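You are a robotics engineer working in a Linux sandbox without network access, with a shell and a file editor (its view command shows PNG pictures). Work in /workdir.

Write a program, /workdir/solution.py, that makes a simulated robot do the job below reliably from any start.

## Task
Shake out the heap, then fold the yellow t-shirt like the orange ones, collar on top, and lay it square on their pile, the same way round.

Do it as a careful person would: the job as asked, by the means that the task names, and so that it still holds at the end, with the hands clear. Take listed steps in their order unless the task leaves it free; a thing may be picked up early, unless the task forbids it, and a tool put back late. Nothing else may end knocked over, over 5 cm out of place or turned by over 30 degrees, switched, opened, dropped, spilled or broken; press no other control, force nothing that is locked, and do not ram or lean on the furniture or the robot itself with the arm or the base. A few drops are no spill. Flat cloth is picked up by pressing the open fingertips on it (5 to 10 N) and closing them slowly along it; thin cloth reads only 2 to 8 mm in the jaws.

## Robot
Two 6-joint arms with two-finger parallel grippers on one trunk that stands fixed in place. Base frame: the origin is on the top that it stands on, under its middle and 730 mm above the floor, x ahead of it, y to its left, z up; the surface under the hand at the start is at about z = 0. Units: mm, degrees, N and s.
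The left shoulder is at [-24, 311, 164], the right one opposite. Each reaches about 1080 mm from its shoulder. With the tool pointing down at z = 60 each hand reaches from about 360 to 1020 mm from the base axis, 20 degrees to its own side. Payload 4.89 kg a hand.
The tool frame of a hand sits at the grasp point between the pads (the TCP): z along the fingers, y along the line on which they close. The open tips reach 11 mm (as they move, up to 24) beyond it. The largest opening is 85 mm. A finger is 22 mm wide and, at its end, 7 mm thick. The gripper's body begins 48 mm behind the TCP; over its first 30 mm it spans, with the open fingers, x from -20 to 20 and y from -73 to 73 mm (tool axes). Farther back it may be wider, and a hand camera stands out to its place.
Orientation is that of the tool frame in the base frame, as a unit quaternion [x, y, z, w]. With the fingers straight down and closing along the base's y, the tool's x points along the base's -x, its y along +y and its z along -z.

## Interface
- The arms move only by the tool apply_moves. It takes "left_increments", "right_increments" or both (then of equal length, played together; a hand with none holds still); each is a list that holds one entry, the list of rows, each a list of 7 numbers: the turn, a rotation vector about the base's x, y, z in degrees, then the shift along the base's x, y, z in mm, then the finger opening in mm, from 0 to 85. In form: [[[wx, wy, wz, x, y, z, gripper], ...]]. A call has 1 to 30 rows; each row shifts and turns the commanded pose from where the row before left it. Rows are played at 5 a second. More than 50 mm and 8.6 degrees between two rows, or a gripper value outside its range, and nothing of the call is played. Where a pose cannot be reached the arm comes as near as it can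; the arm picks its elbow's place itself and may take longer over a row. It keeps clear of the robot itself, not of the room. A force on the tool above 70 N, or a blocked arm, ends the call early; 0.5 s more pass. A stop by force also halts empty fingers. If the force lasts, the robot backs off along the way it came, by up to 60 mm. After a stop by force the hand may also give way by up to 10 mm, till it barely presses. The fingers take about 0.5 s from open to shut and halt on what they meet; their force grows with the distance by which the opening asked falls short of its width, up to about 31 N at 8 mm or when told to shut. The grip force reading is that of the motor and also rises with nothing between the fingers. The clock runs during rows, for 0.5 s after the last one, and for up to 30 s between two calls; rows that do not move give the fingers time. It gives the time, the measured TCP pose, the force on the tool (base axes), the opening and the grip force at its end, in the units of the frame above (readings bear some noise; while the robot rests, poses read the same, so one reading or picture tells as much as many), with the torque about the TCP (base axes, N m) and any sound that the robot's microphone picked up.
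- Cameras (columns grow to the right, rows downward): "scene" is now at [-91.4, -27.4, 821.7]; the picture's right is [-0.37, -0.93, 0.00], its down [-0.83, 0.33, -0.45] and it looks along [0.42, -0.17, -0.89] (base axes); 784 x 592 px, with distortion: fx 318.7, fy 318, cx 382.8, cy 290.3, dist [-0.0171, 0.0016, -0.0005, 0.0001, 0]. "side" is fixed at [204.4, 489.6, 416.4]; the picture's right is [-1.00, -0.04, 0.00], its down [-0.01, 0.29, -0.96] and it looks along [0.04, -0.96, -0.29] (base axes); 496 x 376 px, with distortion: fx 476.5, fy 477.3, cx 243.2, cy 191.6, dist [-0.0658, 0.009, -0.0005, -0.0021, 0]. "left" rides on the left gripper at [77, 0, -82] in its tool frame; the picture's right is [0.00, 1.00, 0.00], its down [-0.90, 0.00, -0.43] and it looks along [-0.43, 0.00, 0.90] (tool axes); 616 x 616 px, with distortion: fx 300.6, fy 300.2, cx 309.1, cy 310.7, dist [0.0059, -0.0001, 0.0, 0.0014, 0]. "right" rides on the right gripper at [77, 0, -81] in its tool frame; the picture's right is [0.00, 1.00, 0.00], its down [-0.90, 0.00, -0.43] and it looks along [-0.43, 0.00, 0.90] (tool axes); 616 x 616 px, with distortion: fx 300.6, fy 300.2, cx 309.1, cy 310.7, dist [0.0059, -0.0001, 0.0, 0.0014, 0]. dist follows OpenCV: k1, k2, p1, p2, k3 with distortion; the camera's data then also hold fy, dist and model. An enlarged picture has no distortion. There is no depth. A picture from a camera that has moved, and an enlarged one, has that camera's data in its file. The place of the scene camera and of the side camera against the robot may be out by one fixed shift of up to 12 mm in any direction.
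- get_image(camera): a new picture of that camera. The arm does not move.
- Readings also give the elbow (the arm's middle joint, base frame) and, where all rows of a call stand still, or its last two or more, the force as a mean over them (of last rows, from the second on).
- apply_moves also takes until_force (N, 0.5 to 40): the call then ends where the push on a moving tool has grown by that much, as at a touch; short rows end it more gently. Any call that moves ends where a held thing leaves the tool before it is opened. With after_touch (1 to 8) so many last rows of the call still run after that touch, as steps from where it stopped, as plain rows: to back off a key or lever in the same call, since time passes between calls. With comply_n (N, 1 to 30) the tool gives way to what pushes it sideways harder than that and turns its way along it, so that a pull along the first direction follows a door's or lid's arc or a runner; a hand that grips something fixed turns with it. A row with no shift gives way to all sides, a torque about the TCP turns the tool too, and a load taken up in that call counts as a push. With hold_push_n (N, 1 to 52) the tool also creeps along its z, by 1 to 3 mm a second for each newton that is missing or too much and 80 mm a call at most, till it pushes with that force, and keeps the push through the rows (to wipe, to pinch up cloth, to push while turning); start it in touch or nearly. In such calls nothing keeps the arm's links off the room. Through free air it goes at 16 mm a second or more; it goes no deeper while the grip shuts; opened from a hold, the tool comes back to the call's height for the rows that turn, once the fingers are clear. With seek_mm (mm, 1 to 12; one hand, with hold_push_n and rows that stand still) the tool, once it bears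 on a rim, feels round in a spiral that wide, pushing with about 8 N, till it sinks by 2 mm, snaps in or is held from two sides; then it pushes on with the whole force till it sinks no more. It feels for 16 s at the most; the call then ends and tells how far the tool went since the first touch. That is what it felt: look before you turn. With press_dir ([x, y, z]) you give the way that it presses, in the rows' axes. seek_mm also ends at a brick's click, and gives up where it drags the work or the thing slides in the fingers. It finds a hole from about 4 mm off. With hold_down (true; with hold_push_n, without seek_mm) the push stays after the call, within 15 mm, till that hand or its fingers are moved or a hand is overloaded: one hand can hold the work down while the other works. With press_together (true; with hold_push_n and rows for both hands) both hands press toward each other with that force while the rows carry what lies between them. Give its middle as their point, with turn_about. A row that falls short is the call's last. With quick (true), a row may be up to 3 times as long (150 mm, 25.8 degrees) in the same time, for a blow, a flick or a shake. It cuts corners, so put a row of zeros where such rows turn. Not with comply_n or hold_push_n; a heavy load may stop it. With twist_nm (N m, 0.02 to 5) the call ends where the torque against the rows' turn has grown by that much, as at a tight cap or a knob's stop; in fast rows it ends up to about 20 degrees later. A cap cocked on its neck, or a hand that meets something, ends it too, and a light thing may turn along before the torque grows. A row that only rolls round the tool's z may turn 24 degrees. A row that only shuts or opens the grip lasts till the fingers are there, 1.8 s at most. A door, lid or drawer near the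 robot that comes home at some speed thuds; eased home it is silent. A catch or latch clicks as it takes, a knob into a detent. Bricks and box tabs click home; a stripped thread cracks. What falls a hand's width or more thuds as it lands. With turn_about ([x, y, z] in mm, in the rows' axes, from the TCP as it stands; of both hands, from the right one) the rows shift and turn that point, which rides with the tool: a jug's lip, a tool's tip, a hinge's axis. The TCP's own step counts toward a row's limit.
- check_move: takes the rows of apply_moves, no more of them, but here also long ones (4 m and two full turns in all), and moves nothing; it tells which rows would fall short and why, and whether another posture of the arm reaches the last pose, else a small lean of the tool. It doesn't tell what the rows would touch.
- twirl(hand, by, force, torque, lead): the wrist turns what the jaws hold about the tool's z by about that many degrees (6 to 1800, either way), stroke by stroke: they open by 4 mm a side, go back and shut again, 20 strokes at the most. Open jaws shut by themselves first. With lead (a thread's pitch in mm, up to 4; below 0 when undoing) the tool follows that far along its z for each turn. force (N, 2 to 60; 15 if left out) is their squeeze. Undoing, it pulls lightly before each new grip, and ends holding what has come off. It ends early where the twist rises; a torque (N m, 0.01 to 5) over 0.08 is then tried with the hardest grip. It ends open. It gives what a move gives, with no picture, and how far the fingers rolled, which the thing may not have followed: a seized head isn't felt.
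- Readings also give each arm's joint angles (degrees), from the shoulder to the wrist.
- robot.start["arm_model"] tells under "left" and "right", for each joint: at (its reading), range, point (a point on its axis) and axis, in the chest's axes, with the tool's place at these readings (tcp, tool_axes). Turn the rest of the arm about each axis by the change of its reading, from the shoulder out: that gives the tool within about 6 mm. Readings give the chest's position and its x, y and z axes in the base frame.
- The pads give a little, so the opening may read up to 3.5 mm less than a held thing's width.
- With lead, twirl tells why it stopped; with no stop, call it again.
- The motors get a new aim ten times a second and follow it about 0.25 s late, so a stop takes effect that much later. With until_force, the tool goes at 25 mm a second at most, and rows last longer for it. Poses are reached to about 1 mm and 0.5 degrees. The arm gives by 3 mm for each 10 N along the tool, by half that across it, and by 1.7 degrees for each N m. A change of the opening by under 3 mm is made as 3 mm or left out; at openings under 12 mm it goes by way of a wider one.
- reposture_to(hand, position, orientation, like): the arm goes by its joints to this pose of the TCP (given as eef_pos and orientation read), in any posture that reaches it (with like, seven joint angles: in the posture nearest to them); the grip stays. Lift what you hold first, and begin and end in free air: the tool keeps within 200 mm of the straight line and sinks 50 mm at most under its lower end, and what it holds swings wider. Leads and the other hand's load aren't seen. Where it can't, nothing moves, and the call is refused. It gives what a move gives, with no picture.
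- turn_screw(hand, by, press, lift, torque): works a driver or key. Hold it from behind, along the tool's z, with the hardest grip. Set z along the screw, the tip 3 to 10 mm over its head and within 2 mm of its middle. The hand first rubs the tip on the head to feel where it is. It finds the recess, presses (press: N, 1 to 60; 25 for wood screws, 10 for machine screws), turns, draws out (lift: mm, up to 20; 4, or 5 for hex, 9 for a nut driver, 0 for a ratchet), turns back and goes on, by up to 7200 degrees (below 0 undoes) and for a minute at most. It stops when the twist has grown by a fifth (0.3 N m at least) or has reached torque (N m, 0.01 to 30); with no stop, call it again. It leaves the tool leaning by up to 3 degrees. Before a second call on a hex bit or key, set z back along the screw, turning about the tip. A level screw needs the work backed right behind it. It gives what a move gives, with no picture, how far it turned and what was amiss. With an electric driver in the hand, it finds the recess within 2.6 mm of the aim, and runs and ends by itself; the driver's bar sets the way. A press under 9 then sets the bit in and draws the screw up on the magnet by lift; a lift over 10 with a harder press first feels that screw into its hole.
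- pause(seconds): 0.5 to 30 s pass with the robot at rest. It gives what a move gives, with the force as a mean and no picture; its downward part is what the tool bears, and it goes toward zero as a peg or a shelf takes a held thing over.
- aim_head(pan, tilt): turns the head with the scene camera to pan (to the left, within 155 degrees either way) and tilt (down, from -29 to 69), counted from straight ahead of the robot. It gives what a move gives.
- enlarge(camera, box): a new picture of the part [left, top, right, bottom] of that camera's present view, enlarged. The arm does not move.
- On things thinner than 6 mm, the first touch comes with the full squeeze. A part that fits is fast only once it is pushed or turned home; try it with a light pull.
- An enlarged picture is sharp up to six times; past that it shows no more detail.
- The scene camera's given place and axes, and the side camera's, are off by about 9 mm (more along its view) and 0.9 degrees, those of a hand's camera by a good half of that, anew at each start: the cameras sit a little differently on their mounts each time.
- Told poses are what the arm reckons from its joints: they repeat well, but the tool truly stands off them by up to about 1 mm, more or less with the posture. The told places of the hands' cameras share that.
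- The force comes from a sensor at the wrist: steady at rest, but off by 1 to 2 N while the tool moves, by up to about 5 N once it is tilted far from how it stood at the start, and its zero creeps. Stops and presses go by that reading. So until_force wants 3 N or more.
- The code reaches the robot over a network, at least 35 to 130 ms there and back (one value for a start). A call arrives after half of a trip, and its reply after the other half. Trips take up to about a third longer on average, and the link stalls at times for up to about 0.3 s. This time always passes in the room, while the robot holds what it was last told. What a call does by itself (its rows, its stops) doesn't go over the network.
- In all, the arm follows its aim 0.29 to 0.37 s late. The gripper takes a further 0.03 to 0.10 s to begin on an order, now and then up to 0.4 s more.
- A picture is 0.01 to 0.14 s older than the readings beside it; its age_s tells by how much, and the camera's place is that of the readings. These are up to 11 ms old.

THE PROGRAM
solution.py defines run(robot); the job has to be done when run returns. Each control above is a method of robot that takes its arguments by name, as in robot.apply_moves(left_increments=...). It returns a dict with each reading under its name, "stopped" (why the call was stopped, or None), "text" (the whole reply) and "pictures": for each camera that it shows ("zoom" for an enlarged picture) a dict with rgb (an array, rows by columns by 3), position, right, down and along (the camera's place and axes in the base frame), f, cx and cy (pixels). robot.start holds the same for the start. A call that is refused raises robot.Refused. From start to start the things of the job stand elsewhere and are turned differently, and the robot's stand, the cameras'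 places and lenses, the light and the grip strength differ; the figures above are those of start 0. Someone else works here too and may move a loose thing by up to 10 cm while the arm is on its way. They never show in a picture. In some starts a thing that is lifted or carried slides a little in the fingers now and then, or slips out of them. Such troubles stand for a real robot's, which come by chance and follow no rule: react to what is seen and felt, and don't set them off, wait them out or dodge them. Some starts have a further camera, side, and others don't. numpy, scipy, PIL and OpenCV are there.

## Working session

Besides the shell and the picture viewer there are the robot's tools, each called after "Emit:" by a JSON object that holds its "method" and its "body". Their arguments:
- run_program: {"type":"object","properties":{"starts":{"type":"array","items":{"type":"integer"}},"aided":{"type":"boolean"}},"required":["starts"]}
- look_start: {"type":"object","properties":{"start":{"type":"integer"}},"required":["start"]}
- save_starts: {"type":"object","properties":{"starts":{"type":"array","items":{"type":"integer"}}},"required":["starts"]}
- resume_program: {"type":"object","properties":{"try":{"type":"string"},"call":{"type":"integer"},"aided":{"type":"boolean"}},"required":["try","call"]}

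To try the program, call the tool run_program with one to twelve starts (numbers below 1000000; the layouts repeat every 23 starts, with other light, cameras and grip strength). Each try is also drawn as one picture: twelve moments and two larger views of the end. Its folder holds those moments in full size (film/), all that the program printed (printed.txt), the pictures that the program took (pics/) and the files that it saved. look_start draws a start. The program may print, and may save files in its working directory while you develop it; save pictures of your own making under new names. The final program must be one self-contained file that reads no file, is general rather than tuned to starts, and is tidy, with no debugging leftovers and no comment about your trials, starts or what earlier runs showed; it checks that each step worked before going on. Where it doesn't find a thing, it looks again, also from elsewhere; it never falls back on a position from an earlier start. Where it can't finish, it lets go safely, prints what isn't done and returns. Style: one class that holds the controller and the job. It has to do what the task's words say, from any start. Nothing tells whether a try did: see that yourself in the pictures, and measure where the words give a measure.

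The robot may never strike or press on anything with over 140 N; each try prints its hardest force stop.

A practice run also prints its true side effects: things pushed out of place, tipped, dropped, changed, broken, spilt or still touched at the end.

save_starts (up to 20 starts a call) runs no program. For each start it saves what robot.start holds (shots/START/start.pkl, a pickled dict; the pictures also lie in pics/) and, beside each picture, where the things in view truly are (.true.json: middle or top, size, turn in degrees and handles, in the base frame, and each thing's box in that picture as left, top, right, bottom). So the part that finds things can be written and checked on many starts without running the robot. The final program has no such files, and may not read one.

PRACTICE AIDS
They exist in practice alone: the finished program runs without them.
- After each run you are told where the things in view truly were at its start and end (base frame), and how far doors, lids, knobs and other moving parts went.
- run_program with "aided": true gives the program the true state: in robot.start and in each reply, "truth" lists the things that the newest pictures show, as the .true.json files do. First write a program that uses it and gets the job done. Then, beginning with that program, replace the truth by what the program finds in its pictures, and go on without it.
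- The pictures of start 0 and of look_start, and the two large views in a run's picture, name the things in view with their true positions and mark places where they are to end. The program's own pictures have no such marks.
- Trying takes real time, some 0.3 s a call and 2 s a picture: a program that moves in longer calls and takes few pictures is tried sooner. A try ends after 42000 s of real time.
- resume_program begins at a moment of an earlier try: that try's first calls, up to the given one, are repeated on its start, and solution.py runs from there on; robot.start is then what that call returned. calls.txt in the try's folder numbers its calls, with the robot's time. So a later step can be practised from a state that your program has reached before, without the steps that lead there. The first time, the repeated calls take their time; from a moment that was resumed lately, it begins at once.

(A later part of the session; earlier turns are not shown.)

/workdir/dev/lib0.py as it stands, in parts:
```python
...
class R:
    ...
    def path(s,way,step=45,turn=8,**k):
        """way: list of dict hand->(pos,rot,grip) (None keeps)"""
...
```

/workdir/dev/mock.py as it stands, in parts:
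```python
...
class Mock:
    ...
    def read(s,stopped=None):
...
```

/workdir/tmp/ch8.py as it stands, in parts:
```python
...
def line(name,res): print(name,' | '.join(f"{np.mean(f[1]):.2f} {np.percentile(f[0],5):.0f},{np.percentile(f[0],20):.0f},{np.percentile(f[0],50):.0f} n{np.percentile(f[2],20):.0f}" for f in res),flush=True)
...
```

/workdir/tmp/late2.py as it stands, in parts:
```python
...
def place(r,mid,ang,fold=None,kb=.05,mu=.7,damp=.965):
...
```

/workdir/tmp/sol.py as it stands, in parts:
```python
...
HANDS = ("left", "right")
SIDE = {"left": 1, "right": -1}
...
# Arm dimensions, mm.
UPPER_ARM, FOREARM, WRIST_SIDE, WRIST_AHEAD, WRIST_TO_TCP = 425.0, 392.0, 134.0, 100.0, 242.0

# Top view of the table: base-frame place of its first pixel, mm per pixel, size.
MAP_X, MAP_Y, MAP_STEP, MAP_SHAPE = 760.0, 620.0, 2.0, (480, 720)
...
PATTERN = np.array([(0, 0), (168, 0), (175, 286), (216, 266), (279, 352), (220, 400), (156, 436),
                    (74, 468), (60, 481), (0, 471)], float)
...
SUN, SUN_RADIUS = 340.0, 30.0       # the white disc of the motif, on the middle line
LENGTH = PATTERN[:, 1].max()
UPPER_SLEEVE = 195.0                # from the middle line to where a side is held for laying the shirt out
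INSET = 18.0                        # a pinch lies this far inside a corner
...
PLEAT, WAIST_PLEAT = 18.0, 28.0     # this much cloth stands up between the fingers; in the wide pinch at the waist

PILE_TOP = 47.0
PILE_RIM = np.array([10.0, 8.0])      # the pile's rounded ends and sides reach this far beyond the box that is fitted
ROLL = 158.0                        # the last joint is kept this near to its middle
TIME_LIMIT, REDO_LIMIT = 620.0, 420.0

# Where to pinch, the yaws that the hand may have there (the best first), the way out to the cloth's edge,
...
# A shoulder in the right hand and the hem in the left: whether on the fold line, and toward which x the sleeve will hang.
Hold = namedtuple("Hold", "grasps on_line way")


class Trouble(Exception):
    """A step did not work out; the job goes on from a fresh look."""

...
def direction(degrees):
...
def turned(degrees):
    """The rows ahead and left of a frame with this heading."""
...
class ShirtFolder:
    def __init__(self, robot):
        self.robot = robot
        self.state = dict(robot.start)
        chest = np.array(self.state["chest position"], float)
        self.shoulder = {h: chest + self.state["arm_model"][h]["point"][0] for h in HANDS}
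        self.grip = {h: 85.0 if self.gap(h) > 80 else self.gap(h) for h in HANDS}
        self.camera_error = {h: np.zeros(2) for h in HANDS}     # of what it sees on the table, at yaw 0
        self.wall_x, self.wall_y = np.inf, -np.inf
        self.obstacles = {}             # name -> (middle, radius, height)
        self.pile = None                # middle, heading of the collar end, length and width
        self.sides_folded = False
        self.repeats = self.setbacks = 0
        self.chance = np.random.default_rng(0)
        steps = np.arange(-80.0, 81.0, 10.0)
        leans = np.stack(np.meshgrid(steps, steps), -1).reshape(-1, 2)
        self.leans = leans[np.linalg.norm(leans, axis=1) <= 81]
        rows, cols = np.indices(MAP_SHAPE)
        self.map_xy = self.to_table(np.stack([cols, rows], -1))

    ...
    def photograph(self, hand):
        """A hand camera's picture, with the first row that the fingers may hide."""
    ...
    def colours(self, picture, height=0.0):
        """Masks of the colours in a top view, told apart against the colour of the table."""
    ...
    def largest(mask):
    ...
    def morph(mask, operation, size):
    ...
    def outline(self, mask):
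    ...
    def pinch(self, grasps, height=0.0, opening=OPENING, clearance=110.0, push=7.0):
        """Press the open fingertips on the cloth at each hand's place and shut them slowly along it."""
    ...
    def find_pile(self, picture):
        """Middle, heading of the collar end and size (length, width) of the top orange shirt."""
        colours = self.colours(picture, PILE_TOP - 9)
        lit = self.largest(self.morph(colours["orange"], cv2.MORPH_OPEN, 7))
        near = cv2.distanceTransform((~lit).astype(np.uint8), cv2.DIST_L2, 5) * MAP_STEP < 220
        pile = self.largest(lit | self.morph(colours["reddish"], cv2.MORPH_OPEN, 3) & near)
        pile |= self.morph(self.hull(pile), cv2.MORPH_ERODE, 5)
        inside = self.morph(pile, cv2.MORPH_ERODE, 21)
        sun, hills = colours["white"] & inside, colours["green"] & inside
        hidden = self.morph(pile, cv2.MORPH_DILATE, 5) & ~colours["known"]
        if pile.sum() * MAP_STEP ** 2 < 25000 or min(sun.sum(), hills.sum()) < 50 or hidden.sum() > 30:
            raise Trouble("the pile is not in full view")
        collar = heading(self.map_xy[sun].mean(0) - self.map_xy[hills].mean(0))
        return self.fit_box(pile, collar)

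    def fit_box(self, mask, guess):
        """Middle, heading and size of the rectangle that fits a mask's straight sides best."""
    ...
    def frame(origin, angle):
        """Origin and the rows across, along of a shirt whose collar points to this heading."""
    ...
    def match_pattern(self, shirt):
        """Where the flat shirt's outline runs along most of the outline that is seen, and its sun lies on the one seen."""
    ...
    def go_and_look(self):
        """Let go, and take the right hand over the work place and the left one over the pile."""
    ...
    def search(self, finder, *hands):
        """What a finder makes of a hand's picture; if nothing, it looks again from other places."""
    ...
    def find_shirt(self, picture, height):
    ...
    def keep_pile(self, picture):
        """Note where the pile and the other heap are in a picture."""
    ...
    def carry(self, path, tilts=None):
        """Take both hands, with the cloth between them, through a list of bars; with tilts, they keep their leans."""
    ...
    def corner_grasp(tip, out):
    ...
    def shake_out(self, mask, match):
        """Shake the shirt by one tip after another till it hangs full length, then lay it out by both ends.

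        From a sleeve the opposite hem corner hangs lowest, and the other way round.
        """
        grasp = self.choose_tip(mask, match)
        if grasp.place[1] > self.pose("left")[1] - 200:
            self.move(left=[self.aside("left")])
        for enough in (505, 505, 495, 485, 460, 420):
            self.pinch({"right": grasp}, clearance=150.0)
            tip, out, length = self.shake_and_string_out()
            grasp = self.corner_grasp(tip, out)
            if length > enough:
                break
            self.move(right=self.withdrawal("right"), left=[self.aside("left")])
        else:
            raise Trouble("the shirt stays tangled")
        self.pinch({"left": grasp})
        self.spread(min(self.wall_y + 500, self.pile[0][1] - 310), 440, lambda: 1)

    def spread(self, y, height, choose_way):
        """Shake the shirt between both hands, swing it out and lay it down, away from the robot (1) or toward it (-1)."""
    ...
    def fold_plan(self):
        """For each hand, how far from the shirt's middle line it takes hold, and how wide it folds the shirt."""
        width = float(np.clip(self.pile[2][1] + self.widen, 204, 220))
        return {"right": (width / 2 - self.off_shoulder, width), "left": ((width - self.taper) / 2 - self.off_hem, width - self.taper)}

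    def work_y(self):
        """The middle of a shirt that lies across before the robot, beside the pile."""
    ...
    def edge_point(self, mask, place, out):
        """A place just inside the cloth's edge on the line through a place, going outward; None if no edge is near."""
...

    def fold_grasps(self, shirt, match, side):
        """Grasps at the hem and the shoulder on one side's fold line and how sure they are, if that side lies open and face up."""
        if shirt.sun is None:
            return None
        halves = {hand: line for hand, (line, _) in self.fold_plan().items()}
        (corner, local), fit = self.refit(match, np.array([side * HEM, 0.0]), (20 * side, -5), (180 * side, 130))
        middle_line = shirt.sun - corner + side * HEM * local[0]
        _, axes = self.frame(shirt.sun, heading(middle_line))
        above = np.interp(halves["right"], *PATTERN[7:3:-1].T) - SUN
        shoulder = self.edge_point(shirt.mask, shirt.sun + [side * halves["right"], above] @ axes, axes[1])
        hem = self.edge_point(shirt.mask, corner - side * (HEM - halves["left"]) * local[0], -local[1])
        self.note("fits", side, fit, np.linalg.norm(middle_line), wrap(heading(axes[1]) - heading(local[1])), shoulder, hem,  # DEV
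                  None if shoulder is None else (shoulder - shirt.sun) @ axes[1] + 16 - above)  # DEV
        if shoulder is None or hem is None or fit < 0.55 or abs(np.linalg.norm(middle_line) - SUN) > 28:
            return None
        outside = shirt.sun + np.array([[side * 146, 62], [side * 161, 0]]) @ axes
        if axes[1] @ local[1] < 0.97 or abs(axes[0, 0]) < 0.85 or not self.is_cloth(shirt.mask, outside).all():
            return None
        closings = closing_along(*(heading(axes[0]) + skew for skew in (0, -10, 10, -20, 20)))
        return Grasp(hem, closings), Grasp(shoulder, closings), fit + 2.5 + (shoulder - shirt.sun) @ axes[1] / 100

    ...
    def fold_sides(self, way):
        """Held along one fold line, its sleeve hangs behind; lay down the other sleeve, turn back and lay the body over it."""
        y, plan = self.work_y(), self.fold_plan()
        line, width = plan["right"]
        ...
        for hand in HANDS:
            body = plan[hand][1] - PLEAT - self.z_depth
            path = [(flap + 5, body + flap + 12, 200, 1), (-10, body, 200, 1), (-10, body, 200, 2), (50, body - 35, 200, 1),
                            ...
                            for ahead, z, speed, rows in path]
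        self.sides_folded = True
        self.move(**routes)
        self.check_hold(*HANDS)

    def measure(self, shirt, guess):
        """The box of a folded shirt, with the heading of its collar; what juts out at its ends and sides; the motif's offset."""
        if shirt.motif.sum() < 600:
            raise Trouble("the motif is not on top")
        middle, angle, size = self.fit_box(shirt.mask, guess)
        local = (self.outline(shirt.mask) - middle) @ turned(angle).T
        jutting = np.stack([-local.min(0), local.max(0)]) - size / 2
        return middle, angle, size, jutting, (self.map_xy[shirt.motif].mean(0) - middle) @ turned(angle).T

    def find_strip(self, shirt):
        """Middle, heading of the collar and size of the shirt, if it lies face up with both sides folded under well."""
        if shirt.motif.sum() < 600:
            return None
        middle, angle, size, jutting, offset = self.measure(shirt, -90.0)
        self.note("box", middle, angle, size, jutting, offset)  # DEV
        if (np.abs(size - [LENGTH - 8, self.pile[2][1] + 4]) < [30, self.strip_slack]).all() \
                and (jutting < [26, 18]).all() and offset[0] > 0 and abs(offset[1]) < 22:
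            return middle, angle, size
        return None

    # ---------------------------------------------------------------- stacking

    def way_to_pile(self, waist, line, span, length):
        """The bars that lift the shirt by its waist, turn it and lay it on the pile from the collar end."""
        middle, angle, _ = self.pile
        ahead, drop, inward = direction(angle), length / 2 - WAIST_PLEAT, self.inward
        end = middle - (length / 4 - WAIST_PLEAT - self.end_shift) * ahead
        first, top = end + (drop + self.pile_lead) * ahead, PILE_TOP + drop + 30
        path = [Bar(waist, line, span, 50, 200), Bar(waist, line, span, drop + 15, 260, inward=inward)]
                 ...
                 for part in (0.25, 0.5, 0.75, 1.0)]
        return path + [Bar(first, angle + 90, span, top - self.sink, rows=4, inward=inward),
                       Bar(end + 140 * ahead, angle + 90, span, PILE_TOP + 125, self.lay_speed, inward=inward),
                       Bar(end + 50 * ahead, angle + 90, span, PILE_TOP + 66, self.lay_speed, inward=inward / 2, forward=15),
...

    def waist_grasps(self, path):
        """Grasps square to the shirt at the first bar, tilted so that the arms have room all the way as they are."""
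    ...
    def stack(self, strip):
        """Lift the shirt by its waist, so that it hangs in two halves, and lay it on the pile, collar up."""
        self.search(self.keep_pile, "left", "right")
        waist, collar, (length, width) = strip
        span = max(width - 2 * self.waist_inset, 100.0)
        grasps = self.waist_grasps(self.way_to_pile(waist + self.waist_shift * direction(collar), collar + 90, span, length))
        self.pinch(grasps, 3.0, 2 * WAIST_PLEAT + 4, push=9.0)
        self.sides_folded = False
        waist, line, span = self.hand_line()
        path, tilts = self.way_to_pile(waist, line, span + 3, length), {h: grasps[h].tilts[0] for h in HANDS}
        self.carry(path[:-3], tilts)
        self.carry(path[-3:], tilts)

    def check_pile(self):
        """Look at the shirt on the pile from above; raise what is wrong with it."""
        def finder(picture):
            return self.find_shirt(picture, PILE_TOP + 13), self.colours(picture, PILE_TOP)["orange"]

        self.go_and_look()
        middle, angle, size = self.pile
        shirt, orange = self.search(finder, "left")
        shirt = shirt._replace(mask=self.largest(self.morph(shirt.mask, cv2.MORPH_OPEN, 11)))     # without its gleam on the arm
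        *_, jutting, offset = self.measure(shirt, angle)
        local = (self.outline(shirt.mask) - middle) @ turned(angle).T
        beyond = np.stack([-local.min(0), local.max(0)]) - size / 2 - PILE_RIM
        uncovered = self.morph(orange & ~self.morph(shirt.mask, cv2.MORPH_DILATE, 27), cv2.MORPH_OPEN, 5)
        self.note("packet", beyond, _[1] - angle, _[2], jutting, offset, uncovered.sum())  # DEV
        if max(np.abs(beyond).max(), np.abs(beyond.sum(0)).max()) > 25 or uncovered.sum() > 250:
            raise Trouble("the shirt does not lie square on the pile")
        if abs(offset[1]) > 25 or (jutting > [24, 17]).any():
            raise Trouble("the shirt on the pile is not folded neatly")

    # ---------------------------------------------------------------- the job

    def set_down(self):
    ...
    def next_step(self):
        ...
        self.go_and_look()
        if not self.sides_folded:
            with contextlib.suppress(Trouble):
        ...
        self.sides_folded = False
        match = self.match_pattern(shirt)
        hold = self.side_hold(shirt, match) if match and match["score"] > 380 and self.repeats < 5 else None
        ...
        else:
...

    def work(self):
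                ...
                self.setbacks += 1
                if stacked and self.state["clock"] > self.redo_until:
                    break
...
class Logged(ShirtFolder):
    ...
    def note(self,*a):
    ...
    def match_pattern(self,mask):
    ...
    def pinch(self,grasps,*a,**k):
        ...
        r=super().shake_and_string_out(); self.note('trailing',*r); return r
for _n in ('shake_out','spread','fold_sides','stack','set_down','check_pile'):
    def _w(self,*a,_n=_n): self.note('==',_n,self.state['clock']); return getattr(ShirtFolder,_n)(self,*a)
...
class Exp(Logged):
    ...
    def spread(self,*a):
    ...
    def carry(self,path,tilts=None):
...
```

View /workdir/tmp/m1.png

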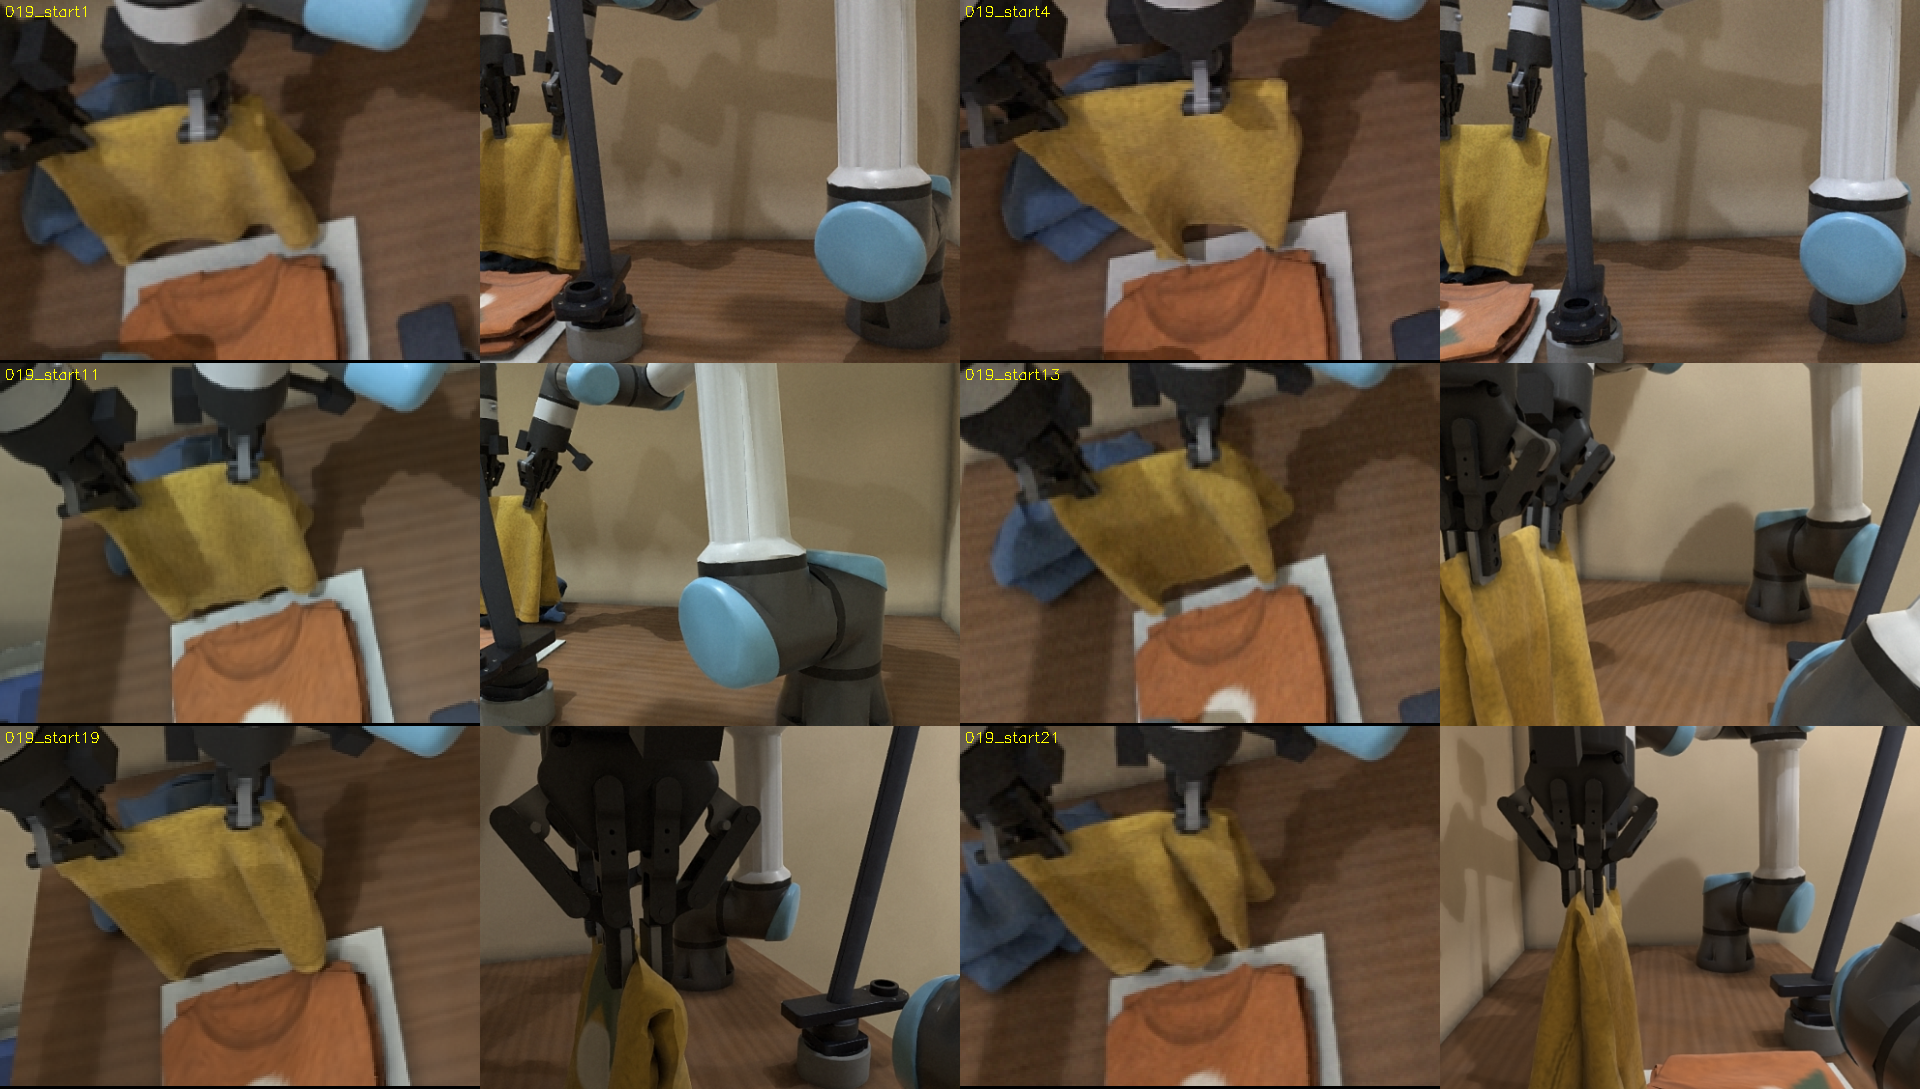

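```bash
cd /workdir/dev; cp ctl.py ctl_019.py; python3 - <<'EOF'
import re
def sub(s,a,b,n=1):
    assert s.count(a)>=1,a
    assert n==0 or s.count(a)==n,(a,s.count(a))
    return s.replace(a,b)
h=open('head.py').read()
h=sub(h,"LENGTH = PATTERN[:, 1].max()\n","COLLAR, LENGTH = PATTERN[8]         # a tip of the collar\n")
h=sub(h,'''PILE_TOP = 47.0
PILE_RIM = np.array([10.0, 8.0])      # the pile's rounded ends and sides reach this far beyond the box that is fitted
ROLL = 158.0                        # the last joint is kept this near to its middle
TIME_LIMIT, REDO_LIMIT = 620.0, 420.0
''','''TAPER = 20.0                        # the hem end is folded this much narrower, so that it stays under the shoulders
WAIST_INSET = 42.0                  # the pinches at the waist lie this far inside the folded sides

PILE_TOP = 47.0
PILE_RIM = np.array([10.0, 8.0])    # the pile's rounded ends and sides reach this far beyond the box that is fitted
PILE_SKEW = 2.5                     # that box is turned by so many degrees from the top shirt's middle line
LOOSE, STRIP, PACKET = 4.0, 9.0, PILE_TOP + 13      # the stages of the shirt, by the height of its outline
TIME_LIMIT, REDO_LIMIT = 750.0, 450.0               # s; after the second, a shirt on the pile is left there
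''')
h=sub(h,"WRIST_TO_TCP = 425.0, 392.0, 134.0, 100.0, 242.0\n","WRIST_TO_TCP = 425.0, 392.0, 134.0, 100.0, 242.0\nROLL = 158.0                        # the last joint is kept within so many degrees of its middle\n")
h=sub(h,'''Hold = namedtuple("Hold", "grasps on_line way")
''','''Hold = namedtuple("Hold", "grasps on_line way")
# The box round a folded shirt, with the heading of its collar end; what juts out of its ends and sides;
# how far the collar is from its middle line.
Box = namedtuple("Box", "middle angle size jutting collar")
''')
c=open('ctl.py').read()
c=sub(c,"        self.sides_folded = False\n        self.repeats = self.setbacks = 0\n","        self.stage = LOOSE\n        self.repeats = self.refolds = self.setbacks = 0\n")

s=open('survey.py').read()
s=sub(s,"        return self.fit_box(pile, collar)\n","        middle, angle, size = self.fit_box(pile, collar)\n        return middle, angle + PILE_SKEW, size\n")

j=open('job.py').read()
j=sub(j,"(505, 505, 495, 485, 460, 420)","(500, 490, 475, 460, 445, 420)")
j=sub(j,'''        width = float(np.clip(self.pile[2][1] + self.widen, 204, 220))
        return {"right": (width / 2 - self.off_shoulder, width), "left": ((width - self.taper) / 2 - self.off_hem, width - self.taper)}
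''','''        width = float(np.clip(self.pile[2][1] + 10, 207, 214))
        return {hand: (wide / 2 - 6, wide) for hand, wide in (("right", width), ("left", width - TAPER))}
''')
j=sub(j,'''    def fold_grasps(self''','''    def collar_tip(self, shirt, axes, side):
        """The collar's tip on one side of a shirt that lies face up; None if no edge is near its place."""
        edge = self.outline(shirt.mask)
        near = edge[np.linalg.norm(edge - shirt.sun - [side * COLLAR, LENGTH - SUN] @ axes, axis=1) < 45]
        return near[(near @ ([0.15 * side, 1] @ axes)).argmax()] if len(near) else None

    def fold_grasps(self''')
j=sub(j,'''        above = np.interp(halves["right"], *PATTERN[7:3:-1].T) - SUN
        shoulder = self.edge_point(shirt.mask, shirt.sun + [side * halves["right"], above] @ axes, axes[1])
''','''        tip = self.collar_tip(shirt, axes, side)
        if tip is None:
            return None
        shoulder = self.edge_point(shirt.mask, tip + [side * (halves["right"] - COLLAR), -22] @ axes, axes[1])
''')
j=sub(j,'''shoulder, hem,  # DEV
                  None if shoulder is None else (shoulder - shirt.sun) @ axes[1] + 16 - above)  # DEV''','''shoulder, hem, (tip - shirt.sun) @ axes.T)  # DEV''')
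j=sub(j,"plan[hand][1] - PLEAT - self.z_depth","plan[hand][1] - PLEAT")
j=sub(j,"        self.sides_folded = True\n","        self.stage = STRIP\n")
a=j.index("    def measure(self"); b=j.index("    # ---------------------------------------------------------------- stacking")
j=j[:a]+'''    def measure(self, shirt, guess):
        """The box round a folded shirt whose collar end points about this way; None unless the collar is on top."""
        if shirt.sun is None:
            return None
        middle, angle, size = self.fit_box(shirt.mask, guess)
        axes = self.frame(middle, angle)[1]
        tips = [self.collar_tip(shirt, axes, side) for side in (-1, 1)]
        if any(tip is None for tip in tips):
            return None
        jutting = np.abs((self.outline(shirt.mask) - middle) @ turned(angle).T).max(0) - size / 2
        self.note("box", middle, angle, size, jutting, (np.mean(tips, 0) - middle) @ axes[0])  # DEV
        return Box(middle, angle, size, jutting, abs((np.mean(tips, 0) - middle) @ axes[0]))

    def is_neat(self, strip):
        """Whether a shirt with its sides folded under is fit for the pile; less is asked after each refolding."""
        size = [LENGTH - 8, self.fold_plan()["left"][1]]
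        faults = np.array([*np.abs(strip.size - size), *strip.jutting, strip.collar])
        return (faults < np.multiply([30, 17, 20, 13, 16], 1 + 0.25 * self.refolds)).all()

    def unfold(self, mask, strip):
        """Take a badly folded shirt by the corners of its far side and spread it out again."""
        edge = self.outline(mask)
        outs = {hand: direction(strip.angle + 90 + 45 * SIDE[hand]) for hand in HANDS}
        self.refolds += 1
        self.pinch({hand: self.corner_grasp(edge[(edge @ out).argmax()], out) for hand, out in outs.items()})
        self.spread(self.work_y(), 480, lambda: 1)

'''+j[b:]
j=sub(j,"ahead, drop, inward = direction(angle), length / 2 - WAIST_PLEAT, self.inward","ahead, drop, inward = direction(angle), length / 2 - WAIST_PLEAT, 5.0")
j=sub(j,"WAIST_PLEAT - self.end_shift)","WAIST_PLEAT + 2)")
j=sub(j,"self.pile_lead","55"); j=sub(j,"self.sink","18"); j=sub(j,"self.lay_speed","200",2)
j=sub(j,'''        waist, collar, (length, width) = strip
        span = max(width - 2 * self.waist_inset, 100.0)
        grasps = self.waist_grasps(self.way_to_pile(waist + self.waist_shift * direction(collar), collar + 90, span, length))
''','''        waist, (length, width) = strip.middle + 3 * direction(strip.angle), strip.size
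        span = max(width - 2 * WAIST_INSET, 100.0)
        grasps = self.waist_grasps(self.way_to_pile(waist, strip.angle + 90, span, length))
''')
j=sub(j,"push=9.0)\n        self.sides_folded = False\n","push=9.0)\n        self.stage = LOOSE\n")
j=sub(j,"        self.carry(path[-3:], tilts)\n","        self.carry(path[-3:], tilts)\n        self.stage = PACKET\n")
a=j.index("    def check_pile(self"); b=j.index("    # ---------------------------------------------------------------- the job")
j=j[:a]+'''    def check_pile(self):
        """Look at the shirt on the pile from above; raise what is wrong with it."""
        def finder(picture):
            return self.find_shirt(picture, PACKET), self.colours(picture, PILE_TOP)["orange"]

        self.go_and_look()
        middle, angle, size = self.pile
        shirt, orange = self.search(finder, "left")
        body = self.largest(self.morph(shirt.mask, cv2.MORPH_OPEN, 11))     # without the shirt's gleam on the arm
        shirt = shirt._replace(mask=self.largest(shirt.mask & self.morph(body, cv2.MORPH_DILATE, 7)))
        local = (self.outline(shirt.mask) - middle) @ turned(angle).T
        beyond = np.stack([-local.min(0), local.max(0)]) - size / 2 - PILE_RIM
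        uncovered = self.morph(orange & ~self.morph(body, cv2.MORPH_DILATE, 27), cv2.MORPH_OPEN, 5)
        self.note("packet", beyond, uncovered.sum())  # DEV
        box = self.measure(shirt, angle)
        if max(np.abs(beyond).max(), np.abs(beyond.sum(0)).max()) > 25 or uncovered.sum() > 250:
            raise Trouble("the shirt does not lie square on the pile")
        if box is None or box.collar > 22 or (box.jutting > [18, 16]).any():
            raise Trouble("the shirt on the pile is not folded neatly")

'''+j[b:]
a=j.index("        if not self.sides_folded:"); b=j.index("        match = self.match_pattern(shirt)")
j=j[:a]+'''        if self.stage == LOOSE:
            with contextlib.suppress(Trouble):
                self.keep_pile(self.photograph("left"))
        shirt = self.search(lambda picture: self.find_shirt(picture, self.stage), "right", "left")
        self.repeats += 1
        strip = self.measure(shirt, -90.0) if self.stage == STRIP and self.repeats < 3 else None
        if strip and self.is_neat(strip):
            self.stack(strip)
            return True
        self.stage = LOOSE
        if strip and strip.size[0] > 400:
            self.unfold(shirt.mask, strip)
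            return False
'''+j[b:]
j=sub(j,"self.redo_until","REDO_LIMIT")
l=open('log.py').read()
l=re.sub(r"    z_depth=.*\n","",l); l=sub(l,"'shake_out','spread'","'shake_out','unfold','spread'")
for n,t in (('head',h),('ctl',c),('survey',s),('job',j),('log',l)): open(n+'.py','w').write(t)
EOF
grep -n "self\.\(widen\|taper\|off_\|strip_slack\|waist_i\|waist_s\|inward\|sides_folded\)" *.py | grep -E "^(head|ctl|survey|match|job)\.py"; cd ..; python3 dev/build.py tmp/sol.py head ctl survey match job log ids e11
cd tmp; python3 redo.py 019_start{1,4,11,13,19,21,3,6,7,14,22,16} 018_start{0,2,20,11}
```

```text
019_start1 | (True, 1) | box [303.0, -206.0] -88.0 [471.0, 188.0] [12.0, 6.0] 12.0 | neat | packet [[-2.0, 15.0], [7.0, -0.0]] 0 | box [63.0, 196.0] -8.0 [230.0, 213.0] [14.0, 10.0] 18.0 | OK
019_start4 | (True, 1) | box [310.0, -224.0] -91.0 [483.0, 208.0] [12.0, 9.0] -10.0 | REFOLD | packet [[4.0, 14.0], [5.0, 7.0]] 0 | box [72.0, 191.0] -6.0 [236.0, 219.0] [8.0, 13.0] 15.0 | OK
019_start11 | (True, 1) | box [367.0, -203.0] -89.0 [475.0, 178.0] [12.0, 11.0] 17.0 | REFOLD | packet [[-1.0, -1.0], [2.0, -8.0]] 0 | box [135.0, 201.0] -0.0 [226.0, 190.0] [10.0, 6.0] 29.0 |  folded neatly
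019_start13 | (True, 1) | box [368.0, -204.0] -87.0 [472.0, 186.0] [14.0, 5.0] -11.0 | neat | packet [[-2.0, 11.0], [8.0, 1.0]] 0 | box [143.0, 207.0] -0.0 [226.0, 205.0] [14.0, 13.0] -4.0 | OK
019_start19 | (True, 1) | box [367.0, -201.0] -89.0 [466.0, 188.0] [11.0, 6.0] -0.0 | neat | packet [[-6.0, -4.0], [13.0, 3.0]] 0 | box [146.0, 220.0] 3.0 [231.0, 202.0] [16.0, 9.0] 12.0 | OK
019_start21 | (True, 1) | box [368.0, -204.0] -87.0 [466.0, 194.0] [12.0, 5.0] 9.0 | neat | packet [[-3.0, -12.0], [3.0, 15.0]] 0 | box [156.0, 209.0] 0.0 [232.0, 210.0] [8.0, 10.0] 23.0 |  folded neatly
019_start3 | (True, 1) | box [420.0, -221.0] -86.0 [476.0, 190.0] [14.0, 6.0] -3.0 | neat | packet [[-2.0, 0.0], [14.0, 5.0]] 0 | box [231.0, 189.0] 1.0 [242.0, 210.0] [14.0, 8.0] 2.0 | OK
019_start6 | (True, 1) | box [418.0, -200.0] -88.0 [471.0, 187.0] [11.0, 5.0] 0.0 | neat | packet [[-7.0, -1.0], [7.0, 11.0]] 0 | box [195.0, 223.0] -1.0 [225.0, 202.0] [10.0, 14.0] 12.0 | OK
019_start7 | (True, 1) | box [415.0, -238.0] -88.0 [474.0, 197.0] [12.0, 5.0] -4.0 | neat | packet [[4.0, 4.0], [7.0, 10.0]] 0 | box [201.0, 169.0] 1.0 [233.0, 218.0] [13.0, 9.0] 2.0 | OK
019_start14 | (True, -1) | box [424.0, -275.0] -92.0 [482.0, 192.0] [12.0, 8.0] -9.0 | neat | packet [[3.0, 10.0], [4.0, -13.0]] 0 | box [258.0, 128.0] -5.0 [236.0, 202.0] [12.0, 9.0] -11.0 | OK
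019_start22 | (True, -1) | box [430.0, -227.0] -92.0 [480.0, 197.0] [11.0, 4.0] -2.0 | neat | packet [[-1.0, 15.0], [12.0, -2.0]] 0 | box [218.0, 175.0] 5.0 [238.0, 212.0] [11.0, 12.0] 3.0 | OK
019_start16 | (True, -1) | box [426.0, -234.0] -92.0 [477.0, 178.0] [11.0, 12.0] 12.0 | neat
018_start0 | (True, -1) | box [420.0, -277.0] -90.0 [462.0, 195.0] [13.0, 17.0] -29.0 | REFOLD | packet [[3.0, 8.0], [9.0, 6.0]] 0 | box [238.0, 127.0] -1.0 [235.0, 218.0] [15.0, 9.0] -26.0 |  folded neatly
018_start2 | (True, 1) | box [410.0, -295.0] -89.0 [464.0, 202.0] [20.0, 6.0] 14.0 | neat | packet [[-1.0, 4.0], [2.0, 12.0]] 0 | box [268.0, 113.0] 2.0 [228.0, 218.0] [11.0, 9.0] 28.0 |  folded neatly
018_start20 | (True, -1) | box [430.0, -205.0] -90.0 [467.0, 211.0] [11.0, 4.0] -12.0 | REFOLD | packet [[4.0, 8.0], [4.0, 7.0]] 0 | box [208.0, 204.0] -2.0 [227.0, 217.0] [9.0, 5.0] -23.0 |  folded neatly
018_start11 | (True, 1) | box [366.0, -208.0] -88.0 [473.0, 202.0] [12.0, 7.0] 18.0 | REFOLD | packet [[2.0, 25.0], [0.0, 14.0]] 0 | box [132.0, 204.0] -2.0 [227.0, 224.0] [13.0, 15.0] 24.0 | re on the pile
```

```bash
cd /workdir; ls; ls dev; wc -l dev/head.py dev/ctl.py dev/survey.py dev/match.py dev/job.py dev/log.py dev/ids.py dev/e11.py; cat dev/build.py; cat dev/m.sh
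```

```text
__pycache__
dev
pics
runs
shots
solution.py
start0
tmp
build.py
ctl.py
ctl_014.py
ctl_017.py
ctl_018.py
ctl_019.py
e1.py
e10.py
e11.py
e2.py
e3.py
e4.py
e5.py
e6.py
e7.py
e8.py
e9.py
head.py
head_019.py
ids.py
job.py
job_010.py
job_014.py
job_017.py
job_018.py
job_019.py
job_old.py
layouts.json
lib0.py
log.py
m.sh
match.py
match_014.py
mock.py
runmock.py
survey.py
survey_019.py
  104 dev/head.py
  393 dev/ctl.py
   68 dev/survey.py
  105 dev/match.py
  476 dev/job.py
   43 dev/log.py
    4 dev/ids.py
   30 dev/e11.py
 1223 total
import sys
parts=sys.argv[2:]
open(sys.argv[1],'w').write(''.join(open(f'/workdir/dev/{p}.py').read() for p in parts))
#!/bin/bash
# usage: m.sh EXP starts...
cd /workdir; e=$1; shift
python3 dev/build.py tmp/sol.py head ctl survey match job log ids $e && echo "$@" | tr ' ' '\n' | OMP_NUM_THREADS=1 OPENBLAS_NUM_THREADS=1 xargs -P2 -I{} python3 dev/runmock.py tmp/sol.py {}
```

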